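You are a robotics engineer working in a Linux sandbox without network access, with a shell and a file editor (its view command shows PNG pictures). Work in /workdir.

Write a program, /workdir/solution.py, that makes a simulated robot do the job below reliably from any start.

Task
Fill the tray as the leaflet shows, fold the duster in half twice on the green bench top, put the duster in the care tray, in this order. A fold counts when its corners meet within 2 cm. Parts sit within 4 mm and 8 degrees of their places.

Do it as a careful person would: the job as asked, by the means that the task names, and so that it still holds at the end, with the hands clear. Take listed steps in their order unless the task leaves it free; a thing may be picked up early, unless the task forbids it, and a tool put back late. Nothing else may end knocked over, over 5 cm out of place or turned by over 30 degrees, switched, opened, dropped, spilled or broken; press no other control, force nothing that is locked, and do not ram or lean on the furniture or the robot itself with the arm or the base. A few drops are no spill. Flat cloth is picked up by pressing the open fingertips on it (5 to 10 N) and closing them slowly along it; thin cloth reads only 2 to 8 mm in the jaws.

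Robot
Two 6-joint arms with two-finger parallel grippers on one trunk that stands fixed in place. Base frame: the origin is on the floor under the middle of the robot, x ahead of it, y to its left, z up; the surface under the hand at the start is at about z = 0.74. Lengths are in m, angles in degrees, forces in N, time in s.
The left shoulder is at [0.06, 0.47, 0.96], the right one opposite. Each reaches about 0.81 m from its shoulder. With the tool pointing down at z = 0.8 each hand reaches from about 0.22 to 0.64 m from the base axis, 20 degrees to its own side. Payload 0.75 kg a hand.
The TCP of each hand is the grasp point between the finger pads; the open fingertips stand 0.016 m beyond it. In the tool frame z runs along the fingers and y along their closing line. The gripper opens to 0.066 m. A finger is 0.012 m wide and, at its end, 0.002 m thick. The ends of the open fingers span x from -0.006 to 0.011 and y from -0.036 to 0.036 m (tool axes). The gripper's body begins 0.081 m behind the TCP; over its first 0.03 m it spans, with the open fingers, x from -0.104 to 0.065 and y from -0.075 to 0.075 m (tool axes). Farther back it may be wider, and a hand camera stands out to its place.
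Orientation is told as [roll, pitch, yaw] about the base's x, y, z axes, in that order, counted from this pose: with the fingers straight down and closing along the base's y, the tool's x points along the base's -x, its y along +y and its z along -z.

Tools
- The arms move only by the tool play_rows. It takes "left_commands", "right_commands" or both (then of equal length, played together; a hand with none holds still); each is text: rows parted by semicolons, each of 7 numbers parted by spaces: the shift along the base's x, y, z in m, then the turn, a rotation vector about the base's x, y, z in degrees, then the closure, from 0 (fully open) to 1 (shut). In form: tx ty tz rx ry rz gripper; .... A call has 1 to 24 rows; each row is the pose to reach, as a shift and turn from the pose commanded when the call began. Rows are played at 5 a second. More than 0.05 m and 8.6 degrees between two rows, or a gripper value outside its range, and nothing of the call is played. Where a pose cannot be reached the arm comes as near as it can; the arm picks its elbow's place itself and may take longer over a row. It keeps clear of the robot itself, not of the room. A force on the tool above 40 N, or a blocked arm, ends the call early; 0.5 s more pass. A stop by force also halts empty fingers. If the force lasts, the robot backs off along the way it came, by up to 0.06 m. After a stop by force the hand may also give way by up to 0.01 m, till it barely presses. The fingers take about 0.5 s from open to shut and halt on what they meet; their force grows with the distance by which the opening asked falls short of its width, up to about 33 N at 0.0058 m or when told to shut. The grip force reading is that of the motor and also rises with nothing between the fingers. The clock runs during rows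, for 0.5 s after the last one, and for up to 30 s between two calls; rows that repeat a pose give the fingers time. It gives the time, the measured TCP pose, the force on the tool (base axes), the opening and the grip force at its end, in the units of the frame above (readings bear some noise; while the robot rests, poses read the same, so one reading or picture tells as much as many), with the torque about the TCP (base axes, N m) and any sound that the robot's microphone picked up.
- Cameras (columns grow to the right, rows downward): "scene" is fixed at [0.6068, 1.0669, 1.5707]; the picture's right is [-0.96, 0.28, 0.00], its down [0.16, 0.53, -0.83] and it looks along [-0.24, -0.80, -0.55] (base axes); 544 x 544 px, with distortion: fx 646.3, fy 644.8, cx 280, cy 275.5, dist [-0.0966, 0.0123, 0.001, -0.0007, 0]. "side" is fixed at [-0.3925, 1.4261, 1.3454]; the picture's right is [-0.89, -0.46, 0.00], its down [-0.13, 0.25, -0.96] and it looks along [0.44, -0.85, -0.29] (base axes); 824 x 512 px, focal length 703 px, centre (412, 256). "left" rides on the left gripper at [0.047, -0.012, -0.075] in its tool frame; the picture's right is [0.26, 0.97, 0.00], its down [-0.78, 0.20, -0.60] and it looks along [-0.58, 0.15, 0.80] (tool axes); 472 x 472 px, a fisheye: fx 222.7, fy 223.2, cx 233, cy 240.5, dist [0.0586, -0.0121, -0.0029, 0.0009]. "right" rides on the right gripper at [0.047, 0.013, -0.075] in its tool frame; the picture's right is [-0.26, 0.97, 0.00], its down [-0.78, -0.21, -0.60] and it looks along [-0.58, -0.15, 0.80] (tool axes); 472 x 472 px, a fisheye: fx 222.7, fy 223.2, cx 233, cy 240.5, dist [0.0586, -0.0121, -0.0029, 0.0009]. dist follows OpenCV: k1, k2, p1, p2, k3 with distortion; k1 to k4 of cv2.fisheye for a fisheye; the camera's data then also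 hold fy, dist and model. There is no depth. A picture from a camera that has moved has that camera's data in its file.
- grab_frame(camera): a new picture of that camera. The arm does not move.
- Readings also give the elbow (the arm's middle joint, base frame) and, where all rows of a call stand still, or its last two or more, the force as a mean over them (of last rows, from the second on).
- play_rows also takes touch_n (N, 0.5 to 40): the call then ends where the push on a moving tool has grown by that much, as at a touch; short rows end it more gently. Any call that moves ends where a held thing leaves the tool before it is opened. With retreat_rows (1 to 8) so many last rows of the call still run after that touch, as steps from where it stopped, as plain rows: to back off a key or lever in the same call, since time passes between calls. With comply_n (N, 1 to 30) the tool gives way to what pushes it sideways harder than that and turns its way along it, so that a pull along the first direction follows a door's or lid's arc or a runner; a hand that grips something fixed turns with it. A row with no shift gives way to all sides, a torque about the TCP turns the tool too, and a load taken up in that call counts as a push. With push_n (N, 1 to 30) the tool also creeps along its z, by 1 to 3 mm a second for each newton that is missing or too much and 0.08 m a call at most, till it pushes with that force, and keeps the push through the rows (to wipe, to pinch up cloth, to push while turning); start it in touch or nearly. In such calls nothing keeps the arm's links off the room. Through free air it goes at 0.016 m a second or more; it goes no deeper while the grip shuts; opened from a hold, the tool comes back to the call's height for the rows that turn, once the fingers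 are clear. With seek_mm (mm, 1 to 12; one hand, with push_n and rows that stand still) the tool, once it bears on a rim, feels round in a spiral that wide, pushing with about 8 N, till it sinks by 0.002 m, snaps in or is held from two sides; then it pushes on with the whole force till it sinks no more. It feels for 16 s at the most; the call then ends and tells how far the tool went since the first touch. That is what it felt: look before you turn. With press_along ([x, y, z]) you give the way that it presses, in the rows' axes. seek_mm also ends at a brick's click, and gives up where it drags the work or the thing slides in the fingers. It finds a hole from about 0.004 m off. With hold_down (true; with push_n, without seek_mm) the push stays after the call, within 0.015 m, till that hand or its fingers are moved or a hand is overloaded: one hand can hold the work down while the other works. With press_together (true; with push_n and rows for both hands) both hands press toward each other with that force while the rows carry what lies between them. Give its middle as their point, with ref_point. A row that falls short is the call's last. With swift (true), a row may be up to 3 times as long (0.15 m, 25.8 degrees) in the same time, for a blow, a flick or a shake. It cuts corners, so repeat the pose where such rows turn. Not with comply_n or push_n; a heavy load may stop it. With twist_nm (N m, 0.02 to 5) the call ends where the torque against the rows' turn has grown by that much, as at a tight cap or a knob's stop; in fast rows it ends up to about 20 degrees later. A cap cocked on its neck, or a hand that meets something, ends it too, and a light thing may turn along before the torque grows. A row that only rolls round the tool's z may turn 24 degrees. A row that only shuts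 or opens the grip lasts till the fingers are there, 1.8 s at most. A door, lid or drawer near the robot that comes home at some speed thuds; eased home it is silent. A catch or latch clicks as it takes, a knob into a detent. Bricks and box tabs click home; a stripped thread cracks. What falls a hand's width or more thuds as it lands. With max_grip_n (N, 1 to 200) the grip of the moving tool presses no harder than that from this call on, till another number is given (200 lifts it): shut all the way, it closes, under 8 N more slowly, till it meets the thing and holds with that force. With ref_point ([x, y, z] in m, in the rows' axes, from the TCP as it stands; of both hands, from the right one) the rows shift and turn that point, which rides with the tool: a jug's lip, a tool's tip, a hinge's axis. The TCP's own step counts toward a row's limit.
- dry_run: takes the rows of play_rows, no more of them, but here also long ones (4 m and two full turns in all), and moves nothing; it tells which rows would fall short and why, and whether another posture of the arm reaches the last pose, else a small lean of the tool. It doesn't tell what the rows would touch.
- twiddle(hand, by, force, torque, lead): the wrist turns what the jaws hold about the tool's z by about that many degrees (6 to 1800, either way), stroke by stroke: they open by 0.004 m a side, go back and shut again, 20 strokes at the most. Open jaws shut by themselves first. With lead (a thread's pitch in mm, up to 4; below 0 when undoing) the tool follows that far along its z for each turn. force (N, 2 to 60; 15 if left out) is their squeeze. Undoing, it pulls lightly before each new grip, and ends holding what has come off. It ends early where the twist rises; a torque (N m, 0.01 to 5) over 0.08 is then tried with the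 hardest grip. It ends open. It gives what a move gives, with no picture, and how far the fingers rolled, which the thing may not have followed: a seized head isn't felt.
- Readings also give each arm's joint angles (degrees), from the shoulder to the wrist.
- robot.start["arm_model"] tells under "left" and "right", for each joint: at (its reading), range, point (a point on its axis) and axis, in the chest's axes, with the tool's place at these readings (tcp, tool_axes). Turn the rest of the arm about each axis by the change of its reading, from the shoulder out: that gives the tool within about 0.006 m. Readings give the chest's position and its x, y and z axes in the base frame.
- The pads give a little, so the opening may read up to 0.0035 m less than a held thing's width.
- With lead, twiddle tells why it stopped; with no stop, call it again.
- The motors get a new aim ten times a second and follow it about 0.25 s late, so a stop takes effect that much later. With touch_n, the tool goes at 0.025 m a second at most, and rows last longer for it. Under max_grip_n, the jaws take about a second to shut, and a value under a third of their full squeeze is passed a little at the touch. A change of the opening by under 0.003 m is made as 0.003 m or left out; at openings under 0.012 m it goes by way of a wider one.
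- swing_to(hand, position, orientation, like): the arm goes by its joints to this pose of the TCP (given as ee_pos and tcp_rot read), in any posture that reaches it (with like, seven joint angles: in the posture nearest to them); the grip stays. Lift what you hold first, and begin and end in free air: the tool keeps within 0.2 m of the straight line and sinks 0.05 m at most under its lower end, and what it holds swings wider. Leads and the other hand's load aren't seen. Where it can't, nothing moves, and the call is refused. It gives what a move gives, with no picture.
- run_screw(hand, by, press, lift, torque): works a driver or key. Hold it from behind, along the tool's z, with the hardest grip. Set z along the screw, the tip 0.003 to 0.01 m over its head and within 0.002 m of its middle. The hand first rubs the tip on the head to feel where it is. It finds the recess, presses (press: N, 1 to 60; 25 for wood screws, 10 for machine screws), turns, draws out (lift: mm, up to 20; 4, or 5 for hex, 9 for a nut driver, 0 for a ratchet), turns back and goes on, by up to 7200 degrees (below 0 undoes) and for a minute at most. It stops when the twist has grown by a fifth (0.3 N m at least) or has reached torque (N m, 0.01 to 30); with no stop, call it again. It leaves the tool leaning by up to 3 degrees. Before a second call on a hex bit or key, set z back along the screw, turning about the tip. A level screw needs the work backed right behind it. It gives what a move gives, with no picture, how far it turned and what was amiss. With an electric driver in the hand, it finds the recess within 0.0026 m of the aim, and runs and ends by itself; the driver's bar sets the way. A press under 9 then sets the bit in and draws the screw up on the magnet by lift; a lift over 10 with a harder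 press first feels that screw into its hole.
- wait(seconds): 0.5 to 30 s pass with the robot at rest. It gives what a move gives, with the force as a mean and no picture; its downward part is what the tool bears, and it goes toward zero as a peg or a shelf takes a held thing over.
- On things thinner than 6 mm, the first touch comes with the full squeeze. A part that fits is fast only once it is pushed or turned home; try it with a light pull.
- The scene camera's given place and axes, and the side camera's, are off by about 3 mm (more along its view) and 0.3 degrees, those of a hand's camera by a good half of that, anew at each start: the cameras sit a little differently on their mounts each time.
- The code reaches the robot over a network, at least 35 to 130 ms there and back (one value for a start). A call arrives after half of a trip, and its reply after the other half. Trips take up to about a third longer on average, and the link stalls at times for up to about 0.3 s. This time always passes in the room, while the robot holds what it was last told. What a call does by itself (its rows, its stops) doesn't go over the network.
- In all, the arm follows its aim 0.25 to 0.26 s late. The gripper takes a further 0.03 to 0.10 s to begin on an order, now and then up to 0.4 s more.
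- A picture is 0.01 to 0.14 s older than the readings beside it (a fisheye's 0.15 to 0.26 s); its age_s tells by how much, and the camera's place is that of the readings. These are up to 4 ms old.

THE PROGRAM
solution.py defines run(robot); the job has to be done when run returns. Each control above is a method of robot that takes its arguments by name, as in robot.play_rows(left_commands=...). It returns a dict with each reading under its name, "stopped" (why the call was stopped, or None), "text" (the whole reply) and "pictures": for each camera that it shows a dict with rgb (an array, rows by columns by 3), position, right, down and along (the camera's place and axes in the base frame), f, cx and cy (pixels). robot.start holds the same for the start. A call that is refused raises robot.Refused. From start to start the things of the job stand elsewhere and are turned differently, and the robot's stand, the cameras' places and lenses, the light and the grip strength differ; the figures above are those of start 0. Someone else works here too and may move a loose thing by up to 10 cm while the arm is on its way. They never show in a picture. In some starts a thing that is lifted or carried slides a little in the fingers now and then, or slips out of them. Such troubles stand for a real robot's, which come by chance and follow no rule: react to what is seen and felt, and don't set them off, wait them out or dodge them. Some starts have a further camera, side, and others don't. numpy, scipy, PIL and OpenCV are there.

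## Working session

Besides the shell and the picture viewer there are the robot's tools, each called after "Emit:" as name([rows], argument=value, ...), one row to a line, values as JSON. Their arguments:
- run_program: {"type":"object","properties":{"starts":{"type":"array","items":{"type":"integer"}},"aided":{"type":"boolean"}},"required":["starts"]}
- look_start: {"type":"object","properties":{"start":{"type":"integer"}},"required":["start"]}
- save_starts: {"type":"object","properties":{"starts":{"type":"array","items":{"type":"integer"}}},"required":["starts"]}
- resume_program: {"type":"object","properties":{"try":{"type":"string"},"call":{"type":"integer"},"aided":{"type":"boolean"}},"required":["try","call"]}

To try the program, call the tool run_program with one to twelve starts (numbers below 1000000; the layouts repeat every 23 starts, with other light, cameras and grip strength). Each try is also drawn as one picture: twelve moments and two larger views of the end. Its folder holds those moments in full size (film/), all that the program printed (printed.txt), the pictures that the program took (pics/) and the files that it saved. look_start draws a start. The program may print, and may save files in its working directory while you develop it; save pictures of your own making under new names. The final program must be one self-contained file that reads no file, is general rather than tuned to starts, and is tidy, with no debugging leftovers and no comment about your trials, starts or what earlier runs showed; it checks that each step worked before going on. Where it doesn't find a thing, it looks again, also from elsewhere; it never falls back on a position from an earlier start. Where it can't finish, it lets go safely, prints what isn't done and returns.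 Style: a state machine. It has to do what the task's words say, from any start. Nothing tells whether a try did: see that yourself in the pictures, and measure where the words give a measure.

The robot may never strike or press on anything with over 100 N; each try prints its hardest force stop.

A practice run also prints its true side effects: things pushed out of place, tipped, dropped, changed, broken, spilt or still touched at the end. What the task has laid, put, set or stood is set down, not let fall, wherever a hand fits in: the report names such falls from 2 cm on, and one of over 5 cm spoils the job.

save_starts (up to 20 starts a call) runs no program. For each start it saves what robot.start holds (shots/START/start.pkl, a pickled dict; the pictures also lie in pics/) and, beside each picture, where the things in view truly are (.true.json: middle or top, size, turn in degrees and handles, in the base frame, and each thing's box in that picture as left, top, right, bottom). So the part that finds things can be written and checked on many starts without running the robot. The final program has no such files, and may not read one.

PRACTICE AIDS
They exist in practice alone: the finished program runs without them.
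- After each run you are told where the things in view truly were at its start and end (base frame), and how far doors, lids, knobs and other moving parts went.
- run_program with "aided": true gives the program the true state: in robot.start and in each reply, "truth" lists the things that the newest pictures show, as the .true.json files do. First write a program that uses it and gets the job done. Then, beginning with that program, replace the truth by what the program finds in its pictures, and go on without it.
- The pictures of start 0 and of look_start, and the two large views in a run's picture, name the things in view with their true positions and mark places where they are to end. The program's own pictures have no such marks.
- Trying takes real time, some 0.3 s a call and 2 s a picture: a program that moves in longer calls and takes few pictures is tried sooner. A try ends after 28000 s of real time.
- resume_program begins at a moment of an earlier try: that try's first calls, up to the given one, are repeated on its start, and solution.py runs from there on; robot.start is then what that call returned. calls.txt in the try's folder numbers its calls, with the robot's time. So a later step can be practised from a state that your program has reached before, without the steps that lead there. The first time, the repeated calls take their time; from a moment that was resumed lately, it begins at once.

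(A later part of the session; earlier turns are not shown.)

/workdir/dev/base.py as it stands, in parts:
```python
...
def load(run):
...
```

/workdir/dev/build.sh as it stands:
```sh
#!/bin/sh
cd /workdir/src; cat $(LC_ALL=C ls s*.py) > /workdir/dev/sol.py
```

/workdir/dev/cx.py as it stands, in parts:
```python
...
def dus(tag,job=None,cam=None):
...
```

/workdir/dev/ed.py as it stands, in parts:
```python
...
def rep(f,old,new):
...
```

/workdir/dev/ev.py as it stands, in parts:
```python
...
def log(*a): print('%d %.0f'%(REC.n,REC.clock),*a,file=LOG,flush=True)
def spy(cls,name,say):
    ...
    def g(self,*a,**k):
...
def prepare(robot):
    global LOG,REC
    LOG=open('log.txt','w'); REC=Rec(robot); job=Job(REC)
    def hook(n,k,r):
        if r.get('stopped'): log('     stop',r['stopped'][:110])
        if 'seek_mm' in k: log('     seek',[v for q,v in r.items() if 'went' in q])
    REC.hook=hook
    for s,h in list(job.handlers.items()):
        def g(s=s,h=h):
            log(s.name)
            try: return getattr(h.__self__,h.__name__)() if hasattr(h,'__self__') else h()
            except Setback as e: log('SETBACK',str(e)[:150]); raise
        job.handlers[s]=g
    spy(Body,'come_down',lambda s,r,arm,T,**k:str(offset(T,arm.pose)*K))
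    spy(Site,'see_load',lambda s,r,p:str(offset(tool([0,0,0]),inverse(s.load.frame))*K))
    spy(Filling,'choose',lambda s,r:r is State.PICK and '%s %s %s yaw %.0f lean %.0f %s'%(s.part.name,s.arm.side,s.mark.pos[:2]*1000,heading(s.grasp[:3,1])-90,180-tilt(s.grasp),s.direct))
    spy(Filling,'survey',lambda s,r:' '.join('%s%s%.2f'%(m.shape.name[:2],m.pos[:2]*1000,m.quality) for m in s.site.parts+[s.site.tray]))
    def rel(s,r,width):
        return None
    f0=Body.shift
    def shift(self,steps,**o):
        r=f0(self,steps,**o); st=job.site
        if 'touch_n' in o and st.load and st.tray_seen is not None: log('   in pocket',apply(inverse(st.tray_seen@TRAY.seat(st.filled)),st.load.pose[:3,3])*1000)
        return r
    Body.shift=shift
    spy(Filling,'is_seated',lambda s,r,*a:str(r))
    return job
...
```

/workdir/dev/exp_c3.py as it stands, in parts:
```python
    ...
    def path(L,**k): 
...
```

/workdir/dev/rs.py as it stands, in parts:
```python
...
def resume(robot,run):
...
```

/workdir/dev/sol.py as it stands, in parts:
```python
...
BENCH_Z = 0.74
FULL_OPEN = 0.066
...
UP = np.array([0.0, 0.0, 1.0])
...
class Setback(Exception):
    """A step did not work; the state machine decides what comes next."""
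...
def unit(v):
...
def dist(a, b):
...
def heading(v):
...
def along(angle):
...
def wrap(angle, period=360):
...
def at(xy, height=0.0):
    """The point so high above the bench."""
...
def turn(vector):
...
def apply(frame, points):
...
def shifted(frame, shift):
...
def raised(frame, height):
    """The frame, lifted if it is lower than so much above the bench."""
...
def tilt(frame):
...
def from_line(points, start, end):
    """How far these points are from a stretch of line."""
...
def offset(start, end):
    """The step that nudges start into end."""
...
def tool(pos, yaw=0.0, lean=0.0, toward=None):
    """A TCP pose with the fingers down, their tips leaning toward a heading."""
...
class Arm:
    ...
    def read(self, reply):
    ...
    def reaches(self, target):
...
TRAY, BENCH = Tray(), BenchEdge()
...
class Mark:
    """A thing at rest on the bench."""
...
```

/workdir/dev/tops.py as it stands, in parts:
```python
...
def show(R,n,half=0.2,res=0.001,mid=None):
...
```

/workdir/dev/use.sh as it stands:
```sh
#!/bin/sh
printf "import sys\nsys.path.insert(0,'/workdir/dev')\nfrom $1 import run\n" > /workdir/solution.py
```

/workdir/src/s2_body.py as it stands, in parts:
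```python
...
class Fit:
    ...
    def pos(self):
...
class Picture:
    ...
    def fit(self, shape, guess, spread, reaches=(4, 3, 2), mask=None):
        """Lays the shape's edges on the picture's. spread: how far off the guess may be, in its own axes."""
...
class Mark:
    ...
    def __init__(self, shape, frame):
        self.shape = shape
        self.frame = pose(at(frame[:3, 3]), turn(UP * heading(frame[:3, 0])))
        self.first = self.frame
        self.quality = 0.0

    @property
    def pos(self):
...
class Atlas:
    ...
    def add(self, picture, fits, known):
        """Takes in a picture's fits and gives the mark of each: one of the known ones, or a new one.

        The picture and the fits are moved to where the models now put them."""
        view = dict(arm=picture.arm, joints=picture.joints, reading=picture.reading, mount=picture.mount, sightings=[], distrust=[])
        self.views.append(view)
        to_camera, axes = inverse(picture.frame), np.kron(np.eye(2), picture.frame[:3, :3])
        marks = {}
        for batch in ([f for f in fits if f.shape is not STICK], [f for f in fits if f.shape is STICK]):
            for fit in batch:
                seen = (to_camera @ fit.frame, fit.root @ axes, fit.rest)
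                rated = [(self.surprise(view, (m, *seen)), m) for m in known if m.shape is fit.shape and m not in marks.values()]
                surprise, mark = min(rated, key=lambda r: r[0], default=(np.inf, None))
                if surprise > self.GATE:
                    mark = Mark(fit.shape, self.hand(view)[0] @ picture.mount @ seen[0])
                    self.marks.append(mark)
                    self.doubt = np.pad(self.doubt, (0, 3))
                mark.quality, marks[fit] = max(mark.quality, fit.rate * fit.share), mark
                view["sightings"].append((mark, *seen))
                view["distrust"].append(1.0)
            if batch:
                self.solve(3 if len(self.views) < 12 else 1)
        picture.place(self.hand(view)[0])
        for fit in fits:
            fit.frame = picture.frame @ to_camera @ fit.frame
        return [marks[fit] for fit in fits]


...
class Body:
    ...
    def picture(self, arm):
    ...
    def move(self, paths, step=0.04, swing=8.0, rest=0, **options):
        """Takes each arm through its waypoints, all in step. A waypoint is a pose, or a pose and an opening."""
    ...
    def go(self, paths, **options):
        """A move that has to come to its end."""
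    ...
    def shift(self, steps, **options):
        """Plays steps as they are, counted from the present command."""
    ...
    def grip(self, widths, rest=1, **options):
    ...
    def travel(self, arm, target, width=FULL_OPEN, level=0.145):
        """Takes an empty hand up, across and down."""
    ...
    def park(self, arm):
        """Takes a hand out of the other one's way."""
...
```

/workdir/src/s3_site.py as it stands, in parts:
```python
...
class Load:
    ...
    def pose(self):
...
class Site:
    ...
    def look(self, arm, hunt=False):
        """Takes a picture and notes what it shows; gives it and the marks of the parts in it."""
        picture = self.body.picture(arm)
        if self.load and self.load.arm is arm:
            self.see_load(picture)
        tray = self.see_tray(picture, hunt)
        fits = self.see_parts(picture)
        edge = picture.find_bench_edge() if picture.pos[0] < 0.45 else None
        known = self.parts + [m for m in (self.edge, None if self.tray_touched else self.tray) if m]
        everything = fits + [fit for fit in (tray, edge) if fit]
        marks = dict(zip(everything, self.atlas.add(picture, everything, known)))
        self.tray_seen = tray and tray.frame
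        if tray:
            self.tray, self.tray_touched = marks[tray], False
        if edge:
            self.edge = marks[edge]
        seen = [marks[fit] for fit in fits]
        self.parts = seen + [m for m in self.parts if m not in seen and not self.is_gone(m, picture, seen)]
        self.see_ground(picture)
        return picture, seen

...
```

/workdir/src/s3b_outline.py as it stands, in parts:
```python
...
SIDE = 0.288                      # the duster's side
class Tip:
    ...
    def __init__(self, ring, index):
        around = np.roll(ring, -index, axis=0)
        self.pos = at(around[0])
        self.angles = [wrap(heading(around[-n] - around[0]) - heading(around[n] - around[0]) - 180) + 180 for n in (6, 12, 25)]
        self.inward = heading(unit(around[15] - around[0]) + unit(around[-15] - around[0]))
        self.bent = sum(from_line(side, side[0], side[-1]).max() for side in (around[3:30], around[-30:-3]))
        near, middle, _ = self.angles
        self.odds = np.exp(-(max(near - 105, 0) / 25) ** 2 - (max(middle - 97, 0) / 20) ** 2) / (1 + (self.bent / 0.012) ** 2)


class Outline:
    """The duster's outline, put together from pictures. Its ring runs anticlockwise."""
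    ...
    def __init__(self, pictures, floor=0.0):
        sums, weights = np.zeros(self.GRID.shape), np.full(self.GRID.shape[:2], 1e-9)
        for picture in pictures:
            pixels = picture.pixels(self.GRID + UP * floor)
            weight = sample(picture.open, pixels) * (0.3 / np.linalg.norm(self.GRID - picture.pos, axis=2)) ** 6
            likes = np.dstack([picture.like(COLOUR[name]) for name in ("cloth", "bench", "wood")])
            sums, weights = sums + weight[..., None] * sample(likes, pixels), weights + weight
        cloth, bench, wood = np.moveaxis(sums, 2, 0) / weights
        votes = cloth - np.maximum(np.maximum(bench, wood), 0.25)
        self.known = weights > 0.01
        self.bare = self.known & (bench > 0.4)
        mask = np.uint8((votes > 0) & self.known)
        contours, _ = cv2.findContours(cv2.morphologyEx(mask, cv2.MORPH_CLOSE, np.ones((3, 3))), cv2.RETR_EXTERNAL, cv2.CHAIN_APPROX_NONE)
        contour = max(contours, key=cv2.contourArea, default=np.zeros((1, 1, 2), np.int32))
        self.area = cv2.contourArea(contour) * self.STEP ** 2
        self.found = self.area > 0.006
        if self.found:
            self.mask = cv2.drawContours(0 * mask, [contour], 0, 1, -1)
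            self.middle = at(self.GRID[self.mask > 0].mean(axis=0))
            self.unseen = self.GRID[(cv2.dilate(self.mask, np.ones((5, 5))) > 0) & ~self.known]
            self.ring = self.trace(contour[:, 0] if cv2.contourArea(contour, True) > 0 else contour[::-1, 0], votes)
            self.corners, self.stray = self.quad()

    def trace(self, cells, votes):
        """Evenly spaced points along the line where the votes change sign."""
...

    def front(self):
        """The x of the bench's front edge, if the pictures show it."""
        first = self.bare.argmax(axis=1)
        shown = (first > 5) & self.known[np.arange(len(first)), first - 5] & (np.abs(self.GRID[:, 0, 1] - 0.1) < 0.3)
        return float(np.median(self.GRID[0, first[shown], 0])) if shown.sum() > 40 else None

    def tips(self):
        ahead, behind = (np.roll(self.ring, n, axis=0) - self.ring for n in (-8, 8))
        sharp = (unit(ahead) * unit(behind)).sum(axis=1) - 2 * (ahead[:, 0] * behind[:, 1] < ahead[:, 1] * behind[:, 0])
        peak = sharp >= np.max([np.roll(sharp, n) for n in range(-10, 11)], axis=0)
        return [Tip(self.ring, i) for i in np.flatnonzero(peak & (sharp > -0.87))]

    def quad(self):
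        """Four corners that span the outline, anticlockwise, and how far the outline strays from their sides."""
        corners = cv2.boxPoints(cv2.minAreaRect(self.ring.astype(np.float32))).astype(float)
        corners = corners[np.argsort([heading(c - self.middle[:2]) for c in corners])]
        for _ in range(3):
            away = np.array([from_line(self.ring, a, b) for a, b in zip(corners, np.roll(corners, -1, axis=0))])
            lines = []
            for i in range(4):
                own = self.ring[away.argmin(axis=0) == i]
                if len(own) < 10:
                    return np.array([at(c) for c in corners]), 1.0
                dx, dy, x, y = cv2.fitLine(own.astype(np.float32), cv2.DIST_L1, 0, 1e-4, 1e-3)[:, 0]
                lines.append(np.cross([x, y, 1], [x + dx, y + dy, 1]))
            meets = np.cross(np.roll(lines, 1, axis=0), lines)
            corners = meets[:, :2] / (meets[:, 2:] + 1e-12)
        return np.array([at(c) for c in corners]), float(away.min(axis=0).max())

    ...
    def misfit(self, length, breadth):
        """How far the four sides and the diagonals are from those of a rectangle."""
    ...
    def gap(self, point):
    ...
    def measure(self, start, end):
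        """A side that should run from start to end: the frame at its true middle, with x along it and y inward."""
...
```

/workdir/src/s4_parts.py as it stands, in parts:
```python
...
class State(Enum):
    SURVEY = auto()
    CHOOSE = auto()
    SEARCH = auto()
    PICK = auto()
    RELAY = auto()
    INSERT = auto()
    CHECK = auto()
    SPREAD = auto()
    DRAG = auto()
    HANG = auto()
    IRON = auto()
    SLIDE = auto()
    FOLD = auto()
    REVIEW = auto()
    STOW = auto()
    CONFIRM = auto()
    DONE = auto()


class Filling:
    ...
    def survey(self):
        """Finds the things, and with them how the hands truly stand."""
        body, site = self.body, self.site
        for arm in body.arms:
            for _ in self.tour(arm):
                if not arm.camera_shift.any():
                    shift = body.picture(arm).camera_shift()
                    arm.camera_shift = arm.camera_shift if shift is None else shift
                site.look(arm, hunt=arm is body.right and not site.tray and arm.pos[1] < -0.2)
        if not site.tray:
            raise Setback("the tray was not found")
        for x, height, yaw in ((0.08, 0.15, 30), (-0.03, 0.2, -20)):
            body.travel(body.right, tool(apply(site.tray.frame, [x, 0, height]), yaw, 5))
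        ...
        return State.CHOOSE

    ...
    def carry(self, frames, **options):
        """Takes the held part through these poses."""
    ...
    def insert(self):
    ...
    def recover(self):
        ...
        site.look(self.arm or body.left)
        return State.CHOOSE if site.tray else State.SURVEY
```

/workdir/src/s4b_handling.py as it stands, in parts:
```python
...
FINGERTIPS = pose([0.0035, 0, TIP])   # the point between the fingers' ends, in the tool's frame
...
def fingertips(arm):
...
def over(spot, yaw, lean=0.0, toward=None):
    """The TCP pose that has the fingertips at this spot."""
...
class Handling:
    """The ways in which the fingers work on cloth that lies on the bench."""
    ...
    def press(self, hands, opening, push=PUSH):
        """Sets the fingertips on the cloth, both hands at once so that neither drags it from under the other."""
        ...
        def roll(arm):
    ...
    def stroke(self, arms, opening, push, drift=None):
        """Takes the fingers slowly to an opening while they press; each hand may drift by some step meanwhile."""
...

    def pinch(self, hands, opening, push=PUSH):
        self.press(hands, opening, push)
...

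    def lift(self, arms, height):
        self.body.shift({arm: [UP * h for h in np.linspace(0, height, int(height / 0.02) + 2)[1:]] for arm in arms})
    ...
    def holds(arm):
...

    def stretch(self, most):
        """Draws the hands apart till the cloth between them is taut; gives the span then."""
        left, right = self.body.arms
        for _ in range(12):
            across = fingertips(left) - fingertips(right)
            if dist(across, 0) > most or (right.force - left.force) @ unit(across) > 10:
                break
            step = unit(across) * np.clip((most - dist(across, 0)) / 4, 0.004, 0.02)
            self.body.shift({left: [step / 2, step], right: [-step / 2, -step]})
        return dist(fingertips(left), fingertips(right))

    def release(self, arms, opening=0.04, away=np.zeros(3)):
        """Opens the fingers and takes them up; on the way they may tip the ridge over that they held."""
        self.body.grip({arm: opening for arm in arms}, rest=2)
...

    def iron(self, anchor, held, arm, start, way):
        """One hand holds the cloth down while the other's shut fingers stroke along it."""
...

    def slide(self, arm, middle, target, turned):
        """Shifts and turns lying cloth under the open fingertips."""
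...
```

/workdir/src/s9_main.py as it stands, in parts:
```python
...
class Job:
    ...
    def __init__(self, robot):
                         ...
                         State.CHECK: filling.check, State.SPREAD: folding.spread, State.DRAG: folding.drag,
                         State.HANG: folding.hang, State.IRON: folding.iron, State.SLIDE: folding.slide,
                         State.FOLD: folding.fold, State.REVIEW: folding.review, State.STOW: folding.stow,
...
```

```bash
cd /workdir && cp -r src /tmp/src_ctx8 && cat dev/ed.py && python3 - <<'E'
import sys; sys.path.insert(0,'dev')
from ed import *
rep('s2_body.py',"""        self.quality = 0.0

    @property""","""        self.quality, self.sightings = 0.0, 0

    @property""")
rep('s2_body.py',"""                mark.quality, marks[fit] = max(mark.quality, fit.rate * fit.share), mark
""","""                mark.quality, mark.sightings, marks[fit] = max(mark.quality, fit.rate * fit.share), mark.sightings + 1, mark
""")
rep('s3_site.py',"""        known = self.parts + [m for m in (self.edge, None if self.tray_touched else self.tray) if m]
""","""        known = self.parts + [m for m in self.atlas.marks if m.shape is BENCH or (m is self.tray and not self.tray_touched)]
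""")
rep('s3_site.py',"""        if edge:
            self.edge = marks[edge]
""","""        if edge and marks[edge].sightings > (self.edge.sightings if self.edge else 1):
            self.edge = marks[edge]
""")
rep('s4_parts.py',"""        if not site.tray:
            raise Setback("the tray was not found")
""","""        if not site.tray or not site.edge:
            raise Setback("the tray or the bench's edge was not found")
""")
rep('s4_parts.py',"return State.CHOOSE if site.tray else State.SURVEY","return State.CHOOSE if site.tray and site.edge else State.SURVEY")
rep('s4_parts.py',"""    IRON = auto()
    SLIDE = auto()
    FOLD = auto()
""","""    SLIDE = auto()
    FOLD = auto()
    REFOLD = auto()
""")
s=open('src/s3b_outline.py').read()
a=s.index('    def front(self):'); b=s.index('    def tips(self):')
s=s[:a]+s[b:]
s=s.replace("        self.bare = self.known & (bench > 0.4)\n","")
s=s.replace("        self.pos = at(around[0])\n","        self.index, self.pos = index, at(around[0])\n")
s=s.replace("""    def quad(self):
""","""    def evenness(self, first, last):
        \"\"\"How much the outline from one tip to another looks like a whole side of the duster.\"\"\"
        between = np.roll(self.ring, -first.index, axis=0)[:(last.index - first.index) % len(self.ring) + 1]
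        bow = from_line(between, between[0], between[-1]).max()
        length = np.interp(dist(first.pos, last.pos) / SIDE, [0.7, 0.9, 1.04, 1.1], [0, 1, 1, 0])
        return first.odds * last.odds * length / (1 + (bow / 0.025) ** 4)

    def quad(self):
""")
s=s.replace("""            self.corners, self.stray = self.quad()
""","""            self.corners, self.stray = self.quad()
            self.cuts = np.array([self.gap(corner) for corner in self.corners])
""")
open('src/s3b_outline.py','w').write(s)

s=open('src/s4b_handling.py').read()
a=s.index('    def pinch(self'); b=s.index('    def lift(self')
s=s[:a]+'''    def pinch(self, hands, opening, drift=None):
        """Gathers a ridge of cloth between the fingers and lifts it a little."""
        self.press(hands, opening)
        self.stroke(hands, 0, self.PUSH, drift)
        self.lift(hands, 0.03)
        if not all(self.holds(arm) for arm in hands):
            raise Setback("the fingers missed the duster")

'''+s[b:]
a=s.index('    def stretch(self'); b=s.index('    def release(self')
s=s[:a]+'''    def stretch(self, most):
        """Draws the hands apart till the cloth between them is taut, or to the most it can be; gives the span then."""
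        left, right = self.body.arms
        for _ in range(5):
            across = fingertips(left) - fingertips(right)
            slack = most - dist(across, 0)
            if slack < 0.003 or (right.force - left.force) @ unit(across) > 15:
                break
            steps = np.outer(np.linspace(0, slack / 2 + 0.001, int(slack / 0.016) + 3)[1:], unit(across))
            self.body.shift({left: steps, right: -steps}, touch_n=7)
        return dist(fingertips(left), fingertips(right))

'''+s[b:]
a=s.index('    def iron(self'); b=s.index('    def slide(self')
s=s[:a]+s[b:]
open('src/s4b_handling.py','w').write(s)
E
cat > src/s5_cloth.py <<'E'


class Folding:
    """Spreads the duster, folds it and puts it into the tray.

    Limp cloth is laid flat by drawing it up over the bench's front edge; spreading and both folds make use of that."""

    def __init__(self, body, site):
        self.body, self.site, self.hands = body, site, Handling(body)
        self.left, self.right = body.arms
        self.outline = self.spot = None
        self.plan = None          # what the next state is to work on
        self.folds = 0
        self.facing = 0.0         # the heading of the side that matters: the last crease, or the side to take next
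        self.resolve = 0.0        # how strongly that side is preferred
        self.random = np.random.default_rng(0)

    @property
    def front(self):
        """The x of the bench's front edge."""
        edge = self.site.edge.frame
        return edge[0, 3] + edge[1, 3] * edge[1, 0] / edge[0, 0]

    @property
    def place(self):
        """The middle of the spot where the duster is spread."""
        tray = apply(self.site.tray.frame, np.array([[1, 1, 0], [-1, 1, 0]]) * np.r_[TRAY.HALF, 0])
        return at((self.front + 0.03 + SIDE / 2, max(0.0, tray[:, 1].max() + SIDE / 2 + 0.05)))

    def both(self):
        return zip(self.body.arms, (1, -1))

    @staticmethod
    def leaning(arm, pos, yaw, least=0):
        """The fingertips at pos, leaning away from the shoulder as far as the reach asks."""
        poses = [over(pos, yaw, lean, arm.azimuth(pos)) for lean in range(least, 81, 2)]
        return next((hand for hand in poses if arm.stretch(hand) < arm.LONGEST - 0.005), poses[-1])

    @staticmethod
    def level(arm, pos, closing):
        """A pose with both fingertips on the bench at pos and the closing line near a heading; None if out of reach."""
        azimuth = arm.azimuth(pos)
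        side = wrap(closing - 90 - azimuth, 180)
        for share in (1, 0.8, 0.6, 0.4, 0.2, 0):
            for lean in range(0, int(25 + 20 * (1 - share * abs(side) / 90)), 2):
                hand = over(pos, azimuth + share * side, lean)
                if arm.reaches(hand) and arm.reaches(shifted(hand, UP * 0.06)):
                    return hand
        return None

    def look(self):
        """Looks the duster over from above with both hands, till its whole outline is known."""
        body, pictures, spot = self.body, [], self.spot
        if spot is None:
            seen = self.site.CELLS[self.site.yellow]
            spot = np.median(seen, axis=0) if len(seen) else (0.45, 0.1)
        for attempt, yaw in enumerate((80, 50, 85, 20, 80)):
            middle = at((np.clip(spot[0], 0.32, 0.52), np.clip(spot[1], -0.3, 0.3)), 0.26)
            body.go({arm: [raised(arm.pose, 0.12), (self.leaning(arm, middle + [0, 0.12 * side, 0], -yaw * side, 16), FULL_OPEN)]
                     for arm, side in self.both()}, rest=2)
            pictures += [body.picture(arm) for arm in body.arms]
            self.outline = outline = Outline(pictures)
            if not outline.found:
                spot = (0.42, 0.25 * (-1) ** attempt)
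            elif len(outline.unseen):
                spot = (outline.middle + outline.unseen.mean(axis=0)) / 2
            else:
                break
        if not outline.found:
            raise Setback("the duster was not found on the bench")
        self.spot = outline.middle
        return outline

    def spread(self):
        """Looks how the duster lies and chooses the next step to get it flat."""
        self.folds = 0
        outline = self.look()
        if outline.stray < 0.011 and outline.misfit(SIDE, SIDE) < 0.014 and outline.cuts.max() < 0.011:
            return self.bring(wrap(-heading(outline.corners[1] - outline.corners[0]), 90), 15) or State.FOLD
        tips = [tip for tip in outline.tips() if tip.pos[0] > self.front + 0.005]
        return self.choose_side(tips) or self.choose_pair(tips) or self.choose_tip(tips)

    def bring(self, turned, slack):
        """Plans a slide, if the duster has to be turned by more than the slack or lies off its place."""
        self.plan = turned
        return State.SLIDE if abs(turned) > slack or dist(self.outline.middle, self.place) > 0.06 else None

    def choose_side(self, tips):
        """Plans to hang a duster that lies mostly open by its best side, which has to face away from the robot for that."""
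        outline = self.outline
        sides = [(outline.evenness(a, b), heading(b.pos - a.pos) - 90, a, b) for a in tips for b in tips if a is not b]
        sides = [side for side in sides if side[0] > 0.03]
        if outline.area < 0.6 * SIDE ** 2 or not sides:
            return None
        liking = [worth * np.exp(self.resolve * along(facing) @ along(self.facing)) * self.random.uniform(0.7, 1) for worth, facing, *_ in sides]
        _, self.facing, first, last = sides[np.argmax(liking)]
        if abs(wrap(self.facing)) < 40 and self.plan_hang(last, first):
            return State.HANG
        self.plan = wrap(-self.facing)
        return State.SLIDE

    def choose_pair(self, tips):
        """Plans to hang the duster by the two tips that are most likely corners."""
        chance = {tip: (tip.odds + 0.05) * self.random.uniform(0.6, 1) for tip in tips}
        pairs = [(chance[a] * chance[b] * np.interp(dist(a.pos, b.pos) / SIDE, [0.45, 0.9, 1.04, 1.12], [0, 1, 1, 0.5]), a, b)
                 for a in tips for b in tips if a.pos[1] > b.pos[1] - 0.02]
        for worth, a, b in sorted(pairs, key=lambda pair: -pair[0]):
            if worth > 0.3 * max(pair[0] for pair in pairs) and self.plan_hang(a, b):
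                return State.HANG
        return None

    def plan_hang(self, a, b):
        """Plans the left hand's pinch at tip a and the right one's at b, and the turns that leave both corners untwisted."""
        hands, turns = {}, {}
        for arm, tip, other in ((self.left, a, b), (self.right, b, a)):
            aside = wrap(tip.inward - heading(other.pos - tip.pos))
            half = np.sign(aside) * min(tip.angles[1] / 2, 45)
            edge = tip.inward - half
            spot = 0.029 * along(edge) + 0.011 * along(edge + 2 * half) if abs(half) > 32 else 0.028 * along(tip.inward)
            hands[arm] = self.level(arm, tip.pos + spot, edge if abs(half) > 32 else tip.inward)
            turns[arm] = wrap(-90 * np.sign(arm.shoulder[1]) - edge)
        self.plan = hands, turns, dist(a.pos, b.pos)
        return all(hand is not None for hand in hands.values())

    def choose_tip(self, tips):
        """Plans to drag the duster by one tip."""
        singles = [((tip.odds + 0.05) * self.random.uniform(0.6, 1) * (tilt(hand) - 80), arm, hand) for arm in self.body.arms for tip in tips
                   for hand in [self.level(arm, tip.pos + 0.026 * along(tip.inward), tip.inward)] if hand is not None]
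        if not singles:
            raise Setback("the duster is out of reach")
        self.plan = max(singles, key=lambda single: single[0])[1:]
        return State.DRAG

    def take(self, hands, opening):
        for arm in self.body.arms:
            if arm not in hands:
                self.body.park(arm)
        self.body.go({arm: [raised(arm.pose, 0.12), (shifted(hand, UP * 0.09), opening)] for arm, hand in hands.items()})
        self.hands.pinch(hands, opening)

    def draw_out(self, arm):
        """Lets the duster hang from one hand and lays it along the bench."""
        self.spot, side = self.place, np.sign(arm.shoulder[1])
        course = [(-0.13, 0.42), (-0.13, 0.42), (-0.13, 0.38), (-0.06, 0.23), (0.05, 0.09), (0.16 + 0.04 * side, 0.02)]
        spots = [at(self.spot + [-0.03, side * y, 0], height) for y, height in course]
        first = fingertips(arm) + UP * np.clip(BENCH_Z + 0.3 - arm.pos[2], 0, 0.2)
        self.body.move({arm: [self.leaning(arm, first, heading(arm.pose[:3, 1]) - 90)]
                        + [self.leaning(arm, spot, arm.azimuth(spot)) for spot in spots]}, step=0.03, rest=1)
        self.hands.release([arm])

    def drag(self):
        arm, hand = self.plan
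        self.take({arm: hand}, 0.04)
        self.draw_out(arm)
        return State.SPREAD

    def hang(self):
        """Lets the duster hang from both hands, stretches it and draws it up over the bench's edge."""
        (hands, turns, apart), arms = self.plan, self.body.arms
        self.facing, self.resolve = 180.0, 0.35
        self.take(hands, 0.04)
        self.spot = self.place
        across = fingertips(self.left) - fingertips(self.right)
        start, span, turned = fingertips(self.right) + across / 2, dist(across[:2], 0), wrap(90 - heading(across))
        first = {arm: arm.azimuth(arm.pos) + wrap(heading(arm.pose[:3, 1]) - 90 - arm.azimuth(arm.pos)) for arm in arms}
        last = {arm: side * np.clip(side * (first[arm] + turns[arm]), -80, 15) for arm, side in self.both()}

        def paths(course):
            return {arm: [self.leaning(arm, middle + side * span / 2 * along(90 - turned * (1 - share)), first[arm] + share * (last[arm] - first[arm]))
                          for middle, share in course] for arm, side in self.both()}

        top = at((self.front + 0.08, self.spot[1]), 0.33)
        self.hands.carry(paths([(start + UP * 0.12, 0)] + [(at(start, 0.26) * (1 - s) + top * s, s) for s in (0.25, 0.5, 0.75, 1)]), step=0.03)
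        whole = self.outline.area > 0.6 * SIDE ** 2 and apart < 1.1 * SIDE
        span = self.hands.stretch(SIDE - 0.075 if whole else 0.32)
        self.spot = self.spot + [0, max(0, span - 0.21) / 2, 0]
        course = [(-0.03, 0.33), (-0.03, 0.215), (0.08, 0.195), (0.2, 0.09), (0.27, 0.03), (0.305, 0.008)]
        lay = paths([(at((self.front + x, self.spot[1]), height), 1) for x, height in course])
        for arm in arms:
            flat = self.level(arm, apply(lay[arm][-1], FINGERTIPS[:3, 3]), last[arm] + 90)
            if flat is not None and dist(offset(flat, lay[arm][-1])[3:], 0) < 45:
                lay[arm][-1] = flat
        self.hands.carry(lay, step=0.025)
        self.hands.level(arms, 6)
        self.hands.stroke(arms, FULL_OPEN, 6, {arm: np.array([0, 0.025 * side, 0]) for arm, side in self.both()})
        self.hands.lift(arms, 0.06)
        return State.SPREAD

    def slide(self):
        """Turns the lying duster and takes it to its place."""
        middle, strokes = self.outline.middle, 1 + int(abs(self.plan) > 105)
        arm = self.left if middle[1] > -0.03 else self.right
        self.body.park(self.body.other(arm))
        self.spot, self.facing, self.resolve = self.place + [0.01, 0, 0], self.facing + self.plan, 1.5
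        for _ in range(strokes):
            self.hands.slide(arm, middle, self.spot, self.plan / strokes)
            middle = self.spot
        return State.REVIEW if self.folds else State.SPREAD

    def abreast(self, span, leans, course):
        """Paths for the hands side by side, facing each other. The course gives x from the front edge, height and pitch."""
        return {arm: [pose(at((self.front + x, self.place[1] + side * span / 2), height), turn([0, pitch, 0])) @ over(np.zeros(3), -90 * side, lean)
                      for x, height, pitch in course] for (arm, side), lean in zip(self.both(), leans)}

    def fold(self):
        """Lifts the duster by its middle line, so that the halves hang together, and lays both the same way."""
        body, hands, inset, leans = self.body, self.hands, 0.014, (15, 15)
        sides = {arm: self.outline.side(90 * side) for arm, side in self.both()}
        body.go({arm: [over((a + b) / 2 + UP * 0.13, heading(b - a) + 90, 10)] for arm, (a, b) in sides.items()}, rest=2)
        close = {arm: Outline([body.picture(arm)]) for arm in body.arms}
        frames = {arm: close[arm].measure(*sides[arm]) if close[arm].found else None for arm in body.arms}
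        if any(frame is None for frame in frames.values()):
            raise Setback("the duster no longer lies as it did")
        hands.pinch({arm: over(apply(frame, [0, inset, 0]), heading(frame[:3, 1]), leans[0]) for arm, frame in frames.items()}, FULL_OPEN)
        span = dist(fingertips(self.left), fingertips(self.right))
        hands.carry({arm: [shifted(arm.pose, UP * 0.12)] for arm in body.arms})
        hands.carry(self.abreast(span, leans, [(0.08, 0.16, 0)]), step=0.025)
        span = hands.stretch(SIDE - 2 * inset + 0.004)
        course = [(-0.03, 0.16, 10), (-0.03, 0.075, 15), (0.03, 0.07, 25), (0.09, 0.05, 35), (0.15, 0.02, 35), (0.18, 0.008, 35), (0.19, 0.003, 35)]
        hands.carry(self.abreast(span, leans, course), step=0.018)
        hands.release(body.arms, 0.022, np.array([1.3, 0, 0]))
        self.folds, self.facing, self.spot = 1, 0.0, at((self.front + 0.14, self.place[1]))
        return State.REVIEW

    def near_corners(self, guesses):
        """Has each hand look at its corner of the strip's near end; None if one of them doesn't show."""
        across = unit(guesses[self.left] - guesses[self.right])
        close = {arm: Outline([self.body.picture(arm)]) for arm in self.body.arms}
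        corners = {arm: close[arm].corner(guesses[arm], np.cross(across, UP), -side * across) if close[arm].found else None
                   for arm, side in self.both()}
        return None if any(corner is None for corner in corners.values()) else corners

    def refold(self):
        """Takes the strip by its near end, lays its other half on the bench and brings the held corners back onto that half's."""
        body, hands, arms = self.body, self.hands, self.body.arms
        opening, insets, leans = 0.04, {self.left: 0.024, self.right: 0.012}, (26, 34)

        def beside(corners, ahead, height):
            across = unit(corners[self.left] - corners[self.right])
            return {arm: over(corners[arm] + ahead * np.cross(across, UP) - side * insets[arm] * across + UP * height, heading(-side * across), lean)
                    for (arm, side), lean in zip(self.both(), leans)}

        corners = dict(zip(arms, self.outline.side(180)))
        body.go({arm: [hand] for arm, hand in beside(corners, 0.05, 0.09).items()}, rest=2)
        corners = self.near_corners(corners)
        if corners is None:
            raise Setback("the duster no longer lies as it did")
        across = corners[self.left] - corners[self.right]
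        hands.pinch(beside(corners, 0.009 + opening / 2, 0), opening, {arm: 0.005 * side * unit(across) for arm, side in self.both()})
        span = dist(fingertips(self.left), fingertips(self.right))
        hands.carry(self.abreast(span, leans, [(0.08, 0.12, 0), (0.08, 0.28, 0)]), step=0.03)
        span = hands.stretch(dist(across, 0) - sum(insets.values()))
        course = [(-0.03, 0.28), (-0.03, 0.19), (0.04, 0.185), (0.12, 0.15), (0.22, 0.1), (0.255, 0.09), (0.19, 0.105), (0.135, 0.085)]
        hands.carry(self.abreast(span, leans, [(x, height, 0) for x, height in course]), step=0.02, rest=2)
        corners = {arm: at((self.front + 0.05, self.place[1] + side * (span / 2 + insets[arm]))) for arm, side in self.both()}
        for ahead, height in ((0.055, 0.045), (0.032, 0.016)):
            corners = self.near_corners(corners) or corners
            spare = (dist(*corners.values()) - span - sum(insets.values())) * unit(corners[self.left] - corners[self.right])
            aims = {self.left: corners[self.left] - 0.2 * spare, self.right: corners[self.right] + 0.8 * spare}
            hands.carry({arm: [hand] for arm, hand in beside(aims, ahead, height).items()}, step=0.012, rest=2)
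        for height in (0.01, 0.005):
            goals = beside(aims, 0.023, height)
            body.shift({arm: [(goals[arm][:3, 3] - arm.pos) * share for share in (0.5, 1, 1)] for arm in arms})
        hands.release(arms, 0.016)
        self.folds, self.facing, self.spot = 2, 0.0, at((self.front + 0.12, self.place[1]))
        return State.REVIEW

    def review(self):
        """Looks whether the last fold is good, and what comes next."""
        outline = self.look()
        if outline.misfit(SIDE / self.folds, SIDE / 2) > 0.03:
            return State.SPREAD
        if self.folds == 2:
            return State.STOW
        start, end = outline.side(self.facing)
        self.facing = heading(end - start) - 90
        return self.bring(wrap(-90 - self.facing), 18) or State.REFOLD

    def stow(self):
        """Takes the folded duster by its closed corner, which ties all layers, and draws it into the tray."""
        body, site, arm = self.body, self.site, self.right
        body.park(self.left)
        body.travel(arm, tool(apply(site.tray.frame, [0, 0, 0.22]), 0, 5))
        site.look(arm, hunt=True)
        corner = self.outline.side(self.facing)[0]
        inward = unit(self.outline.middle - corner)
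        yaw = heading(inward) - 90
        self.take({arm: over(corner + 0.028 * inward, yaw, 15)}, 0.05)
        course = [(-0.078, 0.205, 0.075), (-0.078, 0.145, 0.075), (-0.043, 0.075, 0.06), (-0.008, 0.005, 0.04), (0.017, -0.045, 0.02), (0.027, -0.06, 0.008)]
        self.hands.carry({arm: [over(fingertips(arm) + UP * 0.035, yaw, 15)] + [site.tray.frame @ over(spot, 35, 15) for spot in course]}, step=0.018)
        self.hands.release([arm], 0.03)
        return State.CONFIRM

    def confirm(self):
        self.body.travel(self.right, tool(apply(self.site.tray.frame, [0, 0, 0.2]), 0, 0))
        self.body.picture(self.right)
        return State.DONE

    def recover(self):
        """After a setback: lays down what the hands have lifted, clears them, and starts from a new look."""
        body = self.body
        holding = [arm for arm in body.arms if self.hands.holds(arm) and arm.aim_width == 0]
        if any(fingertips(arm)[2] > BENCH_Z + 0.05 or fingertips(arm)[0] < self.front + 0.02 for arm in holding):
            ahead = max(0.0, self.front + 0.1 - min(fingertips(arm)[0] for arm in body.arms))
            body.move({arm: [raised(arm.pose, 0.16), shifted(raised(arm.pose, 0.16), [ahead, 0, 0])] for arm in body.arms}, step=0.03)
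            body.grip({body.other(holding[0]): FULL_OPEN}, rest=2)
            body.park(body.other(holding[0]))
            self.draw_out(holding[0])
            self.folds = 0
        elif holding:
            body.shift({arm: [UP * (BENCH_Z + 0.012 - fingertips(arm)[2])] * 2 for arm in holding})
        body.grip({arm: FULL_OPEN for arm in body.arms}, rest=2)
        body.move({arm: [raised(arm.pose, 0.15)] for arm in body.arms}, step=0.025)
        return State.REVIEW if self.folds else State.SPREAD
E
python3 - <<'E'
import sys; sys.path.insert(0,'/workdir/dev')
from ed import *
rep('s9_main.py',"State.HANG: folding.hang, State.IRON: folding.iron, State.SLIDE: folding.slide,","State.HANG: folding.hang, State.SLIDE: folding.slide, State.REFOLD: folding.refold,")
E
dev/build.sh; cat dev/tops.py
```

```text
"""rep(file, old, new): exact, unique replacement in src"""
def rep(f,old,new):
    p=('/workdir/src/'+f+'.py') if not f.endswith('.py') else f; s=open(p).read()
    assert s.count(old)==1,(f,s.count(old),old[:60])
    open(p,'w').write(s.replace(old,new))
def between(f,a,b,new):
    p=('/workdir/src/'+f+'.py') if not f.endswith('.py') else f; s=open(p).read()
    assert s.count(a)==1,(f,s.count(a),a[:60]); i=s.index(a); j=s.index(b,i+1) if b else len(s)
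    open(p,'w').write(s[:i]+new+s[j:])
"""tops.py cols run:n,n -> top-down maps of the looks that ended at call n (all looks if 'all')"""
import sys,re
from data import *
from base import mont,wr
class Run:
    def __init__(s,run):
        s.name=run; s.st,s.L=calls(run); s.arms={h:Arm(h,s.st) for h in('left','right')}
        f=f'/workdir/runs/{run}/cal.pkl'
        try:
            for h,(e,c) in pickle.load(open(f,'rb')).items(): s.arms[h].errors,s.arms[h].camera_shift=e,c
        except FileNotFoundError:
            from replay import Replay,Stop
            job=Job(Replay(run)); job.filling.survey(); s.arms={a.side:a for a in job.body.arms}
            pickle.dump({h:(a.errors,a.camera_shift) for h,a in s.arms.items()},open(f,'wb'))
        s.log=open(f'/workdir/runs/{run}/log.txt').read().splitlines()
    def pic(s,n):
        for name,k,r in s.L[n-1::-1]:
            if 'left_ee_pos' in r:
                for a in s.arms.values(): a.read(r)
                break
        name,k,r=s.L[n-1]; p=Picture(r['pictures'][k['camera']],s.arms[k['camera']]); p.truth=r.get('truth'); p.i=n
        d=[t for t in p.truth or [] if t['name']=='duster']; p.corners=np.array(d[0]['own_corners']) if d else None
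        return p
    def group(s,n):
        P=[]
        while s.L[n-1][0]=='grab_frame' or (s.L[n-2][0]=='grab_frame' and s.L[n-3][0]=='grab_frame'):
            if s.L[n-1][0]=='grab_frame' and s.L[n-1][1]['camera'] in s.arms: P.append(s.pic(n))
            n-=1
        return P
    def looks(s): return [int(l.split()[0]) for l in s.log if ' look area' in l]
def top(P,mid,half=0.2,res=0.001,z=0.741):
    X,Y=np.meshgrid(np.arange(half,-half,-res)+mid[0],np.arange(half,-half,-res)+mid[1],indexing='ij'); G=np.dstack([X,Y,0*X+z])
    W=0;I=0
    for p in P:
        u=p.pixels(G); w=(sample(p.open,u)+1e-4)*(0.3/np.linalg.norm(G-p.pos,axis=2))**30; W=W+w; I=I+w[...,None]*sample(p.rgb,u)
    return np.uint8(I/W[...,None]),lambda q:(int((mid[1]+half-q[1])/res),int((mid[0]+half-q[0])/res))
def show(R,n,half=0.2,res=0.001,mid=None):
    P=R.group(n); o=Outline(P); im,px=top(P,o.middle if mid is None else mid,half,res)
    for q in o.ring[::2]: cv2.circle(im,px(q),0,(255,0,0),-1)
    for t in o.tips(): cv2.putText(im,'%d'%(t.odds*100),px(t.pos),0,0.45,(255,255,255),1)
    c=[p.corners for p in P if p.corners is not None]
    for q in (c[0] if c else []): cv2.circle(im,px(q),3,(0,0,255),-1)
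    cv2.putText(im,f'{R.name[9:]}:{n}',(3,14),0,0.5,(255,0,255),2); return im
if __name__=='__main__':
    cols=int(sys.argv[1]); ims=[]
    for a in sys.argv[2:]:
        run,idx=a.split(':'); R=Run(run.replace('s','_start'))
        for n in (R.looks()[:int(idx[3:] or 99)] if idx.startswith('all') else eval('['+idx+']')): ims.append(show(R,n,res=0.4*cols/1600))
    wr(mont(ims,cols))Traceback (most recent call last):
  File "<stdin>", line 3, in <module>
  File "/workdir/dev/ed.py", line 3, in rep
    p=('/workdir/src/'+f+'.py') if not f.endswith('.py') else f; s=open(p).read()
                                                                   ~~~~^^^
FileNotFoundError: [Errno 2] No such file or directory: 's2_body.py'
Traceback (most recent call last):
  File "<stdin>", line 3, in <module>
  File "/workdir/dev/ed.py", line 3, in rep
    p=('/workdir/src/'+f+'.py') if not f.endswith('.py') else f; s=open(p).read()
                                                                   ~~~~^^^
FileNotFoundError: [Errno 2] No such file or directory: 's9_main.py'
```

```bash
cd /workdir && python3 - <<'E'
import sys; sys.path.insert(0,'dev')
from ed import *
rep('s2_body',"""        self.quality = 0.0

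    @property""","""        self.quality, self.sightings = 0.0, 0

    @property""")
rep('s2_body',"""                mark.quality, marks[fit] = max(mark.quality, fit.rate * fit.share), mark
""","""                mark.quality, mark.sightings, marks[fit] = max(mark.quality, fit.rate * fit.share), mark.sightings + 1, mark
""")
rep('s3_site',"""        known = self.parts + [m for m in (self.edge, None if self.tray_touched else self.tray) if m]
""","""        known = self.parts + [m for m in self.atlas.marks if m.shape is BENCH or (m is self.tray and not self.tray_touched)]
""")
rep('s3_site',"""        if edge:
            self.edge = marks[edge]
""","""        if edge and marks[edge].sightings > (self.edge.sightings if self.edge else 1):
            self.edge = marks[edge]
""")
rep('s4_parts',"""        if not site.tray:
            raise Setback("the tray was not found")
""","""        if not site.tray or not site.edge:
            raise Setback("the tray or the bench's edge was not found")
""")
rep('s4_parts',"return State.CHOOSE if site.tray else State.SURVEY","return State.CHOOSE if site.tray and site.edge else State.SURVEY")
rep('s4_parts',"""    IRON = auto()
    SLIDE = auto()
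    FOLD = auto()
""","""    SLIDE = auto()
    FOLD = auto()
    REFOLD = auto()
""")
between('s3b_outline','    def front(self):','    def tips(self):','')
rep('s3b_outline',"        self.bare = self.known & (bench > 0.4)\n","")
rep('s3b_outline',"        self.pos = at(around[0])\n","        self.index, self.pos = index, at(around[0])\n")
rep('s3b_outline',"""    def quad(self):
""","""    def evenness(self, first, last):
        \"\"\"How much the outline from one tip to another looks like a whole side of the duster.\"\"\"
        between = np.roll(self.ring, -first.index, axis=0)[:(last.index - first.index) % len(self.ring) + 1]
        bow = from_line(between, between[0], between[-1]).max()
        length = np.interp(dist(first.pos, last.pos) / SIDE, [0.7, 0.9, 1.04, 1.1], [0, 1, 1, 0])
        return first.odds * last.odds * length / (1 + (bow / 0.025) ** 4)

    def quad(self):
""")
rep('s3b_outline',"""            self.corners, self.stray = self.quad()
""","""            self.corners, self.stray = self.quad()
            self.cuts = np.array([self.gap(corner) for corner in self.corners])
""")
between('s4b_handling','    def pinch(self','    def lift(self','''    def pinch(self, hands, opening, drift=None):
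        """Gathers a ridge of cloth between the fingers and lifts it a little."""
        self.press(hands, opening)
        self.stroke(hands, 0, self.PUSH, drift)
        self.lift(hands, 0.03)
        if not all(self.holds(arm) for arm in hands):
            raise Setback("the fingers missed the duster")

''')
between('s4b_handling','    def stretch(self','    def release(self','''    def stretch(self, most):
        """Draws the hands apart till the cloth between them is taut, or to the most it can be; gives the span then."""
        left, right = self.body.arms
        for _ in range(5):
            across = fingertips(left) - fingertips(right)
            slack = most - dist(across, 0)
            if slack < 0.003 or (right.force - left.force) @ unit(across) > 15:
                break
            steps = np.outer(np.linspace(0, slack / 2 + 0.001, int(slack / 0.016) + 3)[1:], unit(across))
            self.body.shift({left: steps, right: -steps}, touch_n=7)
        return dist(fingertips(left), fingertips(right))

''')
between('s4b_handling','    def iron(self','    def slide(self','')
rep('s9_main',"State.HANG: folding.hang, State.IRON: folding.iron, State.SLIDE: folding.slide,","State.HANG: folding.hang, State.SLIDE: folding.slide, State.REFOLD: folding.refold,")
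E
cat > dev/cy.py <<'E'
"""the real program with a log of the cloth steps"""
from cx import *
import pickle,os
def gaps(c): 
    if c is None: return '-'
    return ' '.join('%d%d:%.0f'%(i,j,dist(c[i],c[j])*1e3) for i in range(4) for j in range(i) if dist(c[i],c[j])<0.1)
def spies(job):
    f=job.folding; L,R=job.body.arms
    def say(s,o,*a):
        dus('look')
        return 'area %.2f stray %.0f fit %.0f cuts %s front %.0f quad %s GAPS %s'%(o.area/SIDE**2,o.stray*1000,1000*o.misfit(SIDE/max(s.folds,1),SIDE/(2 if s.folds else 1)),(o.cuts*1e3).round(),s.front*1e3,(o.corners[:,:2]*1000).round().ravel(),gaps(corners()))
    spy(Folding,'look',say)
    def pin(s,r,hands,*a,**k):
        dus('pinched',job,'scene')
        return ' '.join('%s %.1f %s'%(x.side,x.width*1000,(fingertips(x)*1e3).round()) for x in hands)+' GAPS '+gaps(corners())
    spy(Handling,'pinch',pin)
    def st(s,r,most):
        dus('hanging',job,'scene'); return 'span %.0f of %.0f pull %.1f widths %.1f %.1f GAPS %s'%(r*1e3,most*1e3,(R.force-L.force)[1],L.width*1e3,R.width*1e3,gaps(corners()))
    spy(Handling,'stretch',st)
    spy(Folding,'near_corners',lambda s,r,g:(dus('near'),r and ' '.join(str((c[:2]*1e3).round()) for c in r.values()) or 'none')[1])
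    spy(Folding,'choose_side',lambda s,r,t:r and '%s facing %.0f'%(r.name,s.facing))
    spy(Folding,'choose_pair',lambda s,r,t:r and 'apart %.0f'%(s.plan[2]*1e3))
    def conf(s,r): dus('end',job,'scene'); return 'GAPS '+gaps(corners())
    spy(Folding,'confirm',conf)
    p0=Handling.press
    def press(s,hands,*a):
        log('   press',*['%s%.0f/%.0f'%((apply(h,FINGERTIPS[:3,3])[:2]*1e3).round(),heading(h[:3,1])-90,180-tilt(h)) for h in hands.values()]); return p0(s,hands,*a)
    Handling.press=press
    r0=Handling.release
    def release(s,arms,*a):
        if len(arms)==2: dus('placed',job,'scene'); log('   tips',*[(fingertips(x)*1e3).round() for x in arms],'GAPS',gaps(corners()))
        return r0(s,arms,*a)
    Handling.release=release
def go(job,state,n=40,until=()):
    for _ in range(n):
        try: state=job.handlers[state]()
        except Setback as e: state=job.handlers0[state].__self__.recover()
        if state is State.DONE or state in until: break
    log('END',state); return state
def save(job):
    pickle.dump({a.side:(a.errors,a.camera_shift) for a in job.body.arms},open('cal.pkl','wb')); pickle.dump(job.site.tray.frame,open('tray.pkl','wb')); pickle.dump(job.site.edge.frame,open('edge.pkl','wb'))
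def run(robot):
    job=prepare(robot); spies(job); state=go(job,State.SURVEY,50,[State.SPREAD]); save(job); log('FILLED',job.site.filled)
    if state is State.SPREAD: go(job,state,30)
E
python3 - <<'E'
s=open('/workdir/dev/ev.py').read()
s=s.replace("    for s,h in list(job.handlers.items()):","    job.handlers0=dict(job.handlers)\n    for s,h in list(job.handlers.items()):")
s=s.replace("        job.handlers[s]=g\n","        g.__self__=h.__self__; job.handlers[s]=g\n")
open('/workdir/dev/ev.py','w').write(s)
E
cat > dev/e24.py <<'E'
from cy import *
from rs import resume
def variant(): return int(os.path.basename(os.getcwd())[:3])-int(open('/workdir/dev/first').read())
def start(robot,run,front=None):
    job=resume(robot,run); spies(job); job.site.tray=Mark(TRAY,pickle.load(open(f'/workdir/runs/{run}/tray.pkl','rb'))); job.site.look=lambda *a,**k:None
    job.site.edge=Mark(BENCH,pose([front,0,0]) if front else pickle.load(open(f'/workdir/runs/{run}/edge.pkl','rb')))
    f=job.folding; f.spot=at((0.42,0)); return job
def run(robot):
    job=start(robot,'049_start2',0.234); f=job.folding; f.folds=1; f.facing=-90
    if variant()==0: go(job,State.REVIEW,5)
    else:
        take=f.take; f.take=lambda hands,w:take(hands,0.02); go(job,State.SPREAD,8)
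E
echo 57 > dev/first; dev/build.sh; dev/use.sh e24; cd dev && python3 -c "import e24"
```

```text
(no output)
```

Emit:
resume_program(try="049_start2", call=238, aided=true)

```text
start 2: the program ran to its end; ended at 532 s after 64 calls; force stops 0; side effects: none; picture: runs/057_start2/film.png
truly, at the start (base frame, m): wax tin middle [0.373, 0.182, 0.755], turned -125.0 degrees; oil bottle middle [0.438, 0.375, 0.782], turned 150.0 degrees; cork sanding block middle [0.313, 0.087, 0.757], turned -139.0 degrees; filler stick middle [0.493, 0.36, 0.766], turned 43.0 degrees; filler stick middle [0.366, 0.28, 0.766], turned -172.0 degrees; duster middle [0.561, 0.245, 0.756], its own corners [[0.537, 0.364, 0.743], [0.53, 0.267, 0.744], [0.646, 0.152, 0.741], [0.54, 0.263, 0.787]], 20% lying open; green bench top top [0.608, -0.05, 0.74], turned -90.0 degrees; care tray top [0.391, -0.375, 0.744], turned -90.0 degrees
truly, at the end (base frame, m): wax tin middle [0.484, 0.742, 0.755], turned -81.0 degrees; oil bottle middle [0.297, 0.745, 0.782], turned 165.0 degrees; cork sanding block middle [0.435, 0.725, 0.757], turned -84.0 degrees; filler stick middle [0.352, 0.745, 0.766], turned 55.0 degrees; filler stick middle [0.399, 0.746, 0.766], turned -141.0 degrees; duster middle [0.426, -0.373, 0.749], its own corners [[0.378, -0.3, 0.753], [0.387, -0.281, 0.751], [0.388, -0.283, 0.751], [0.366, -0.318, 0.751]], 25% lying open; green bench top top [0.608, -0.05, 0.74], turned -90.0 degrees; care tray top [0.391, -0.375, 0.744], turned -90.0 degrees; care tray middle [0.428, -0.375, 0.755], turned -90.0 degrees; leaflet middle [0.795, -0.157, 0.873], turned -103.0 degrees
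```

Emit:
resume_program(try="049_start2", call=238, aided=true)

```text
start 2: the program ran to its end; ended at 533 s after 60 calls; force stops 0; side effects: none; picture: runs/058_start2/film.png
truly, at the start (base frame, m): wax tin middle [0.373, 0.182, 0.755], turned -125.0 degrees; oil bottle middle [0.438, 0.375, 0.782], turned 150.0 degrees; cork sanding block middle [0.313, 0.087, 0.757], turned -139.0 degrees; filler stick middle [0.493, 0.36, 0.766], turned 43.0 degrees; filler stick middle [0.366, 0.28, 0.766], turned -172.0 degrees; duster middle [0.561, 0.245, 0.756], its own corners [[0.537, 0.364, 0.743], [0.53, 0.267, 0.744], [0.646, 0.152, 0.741], [0.54, 0.263, 0.787]], 20% lying open; green bench top top [0.608, -0.05, 0.74], turned -90.0 degrees; care tray top [0.391, -0.375, 0.744], turned -90.0 degrees
truly, at the end (base frame, m): wax tin middle [0.484, 0.742, 0.755], turned -81.0 degrees; oil bottle middle [0.297, 0.745, 0.782], turned 165.0 degrees; cork sanding block middle [0.435, 0.725, 0.757], turned -84.0 degrees; filler stick middle [0.352, 0.745, 0.766], turned 55.0 degrees; filler stick middle [0.399, 0.746, 0.766], turned -141.0 degrees; duster middle [0.448, 0.007, 0.742], its own corners [[0.292, 0.045, 0.749], [0.572, 0.098, 0.742], [0.572, 0.1, 0.741], [0.289, 0.042, 0.741]], 50% lying open; green bench top top [0.608, -0.05, 0.74], turned -90.0 degrees; care tray top [0.391, -0.375, 0.744], turned -90.0 degrees; leaflet middle [0.795, -0.157, 0.873], turned -103.0 degrees; care tray middle [0.428, -0.375, 0.755], turned -90.0 degrees
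```

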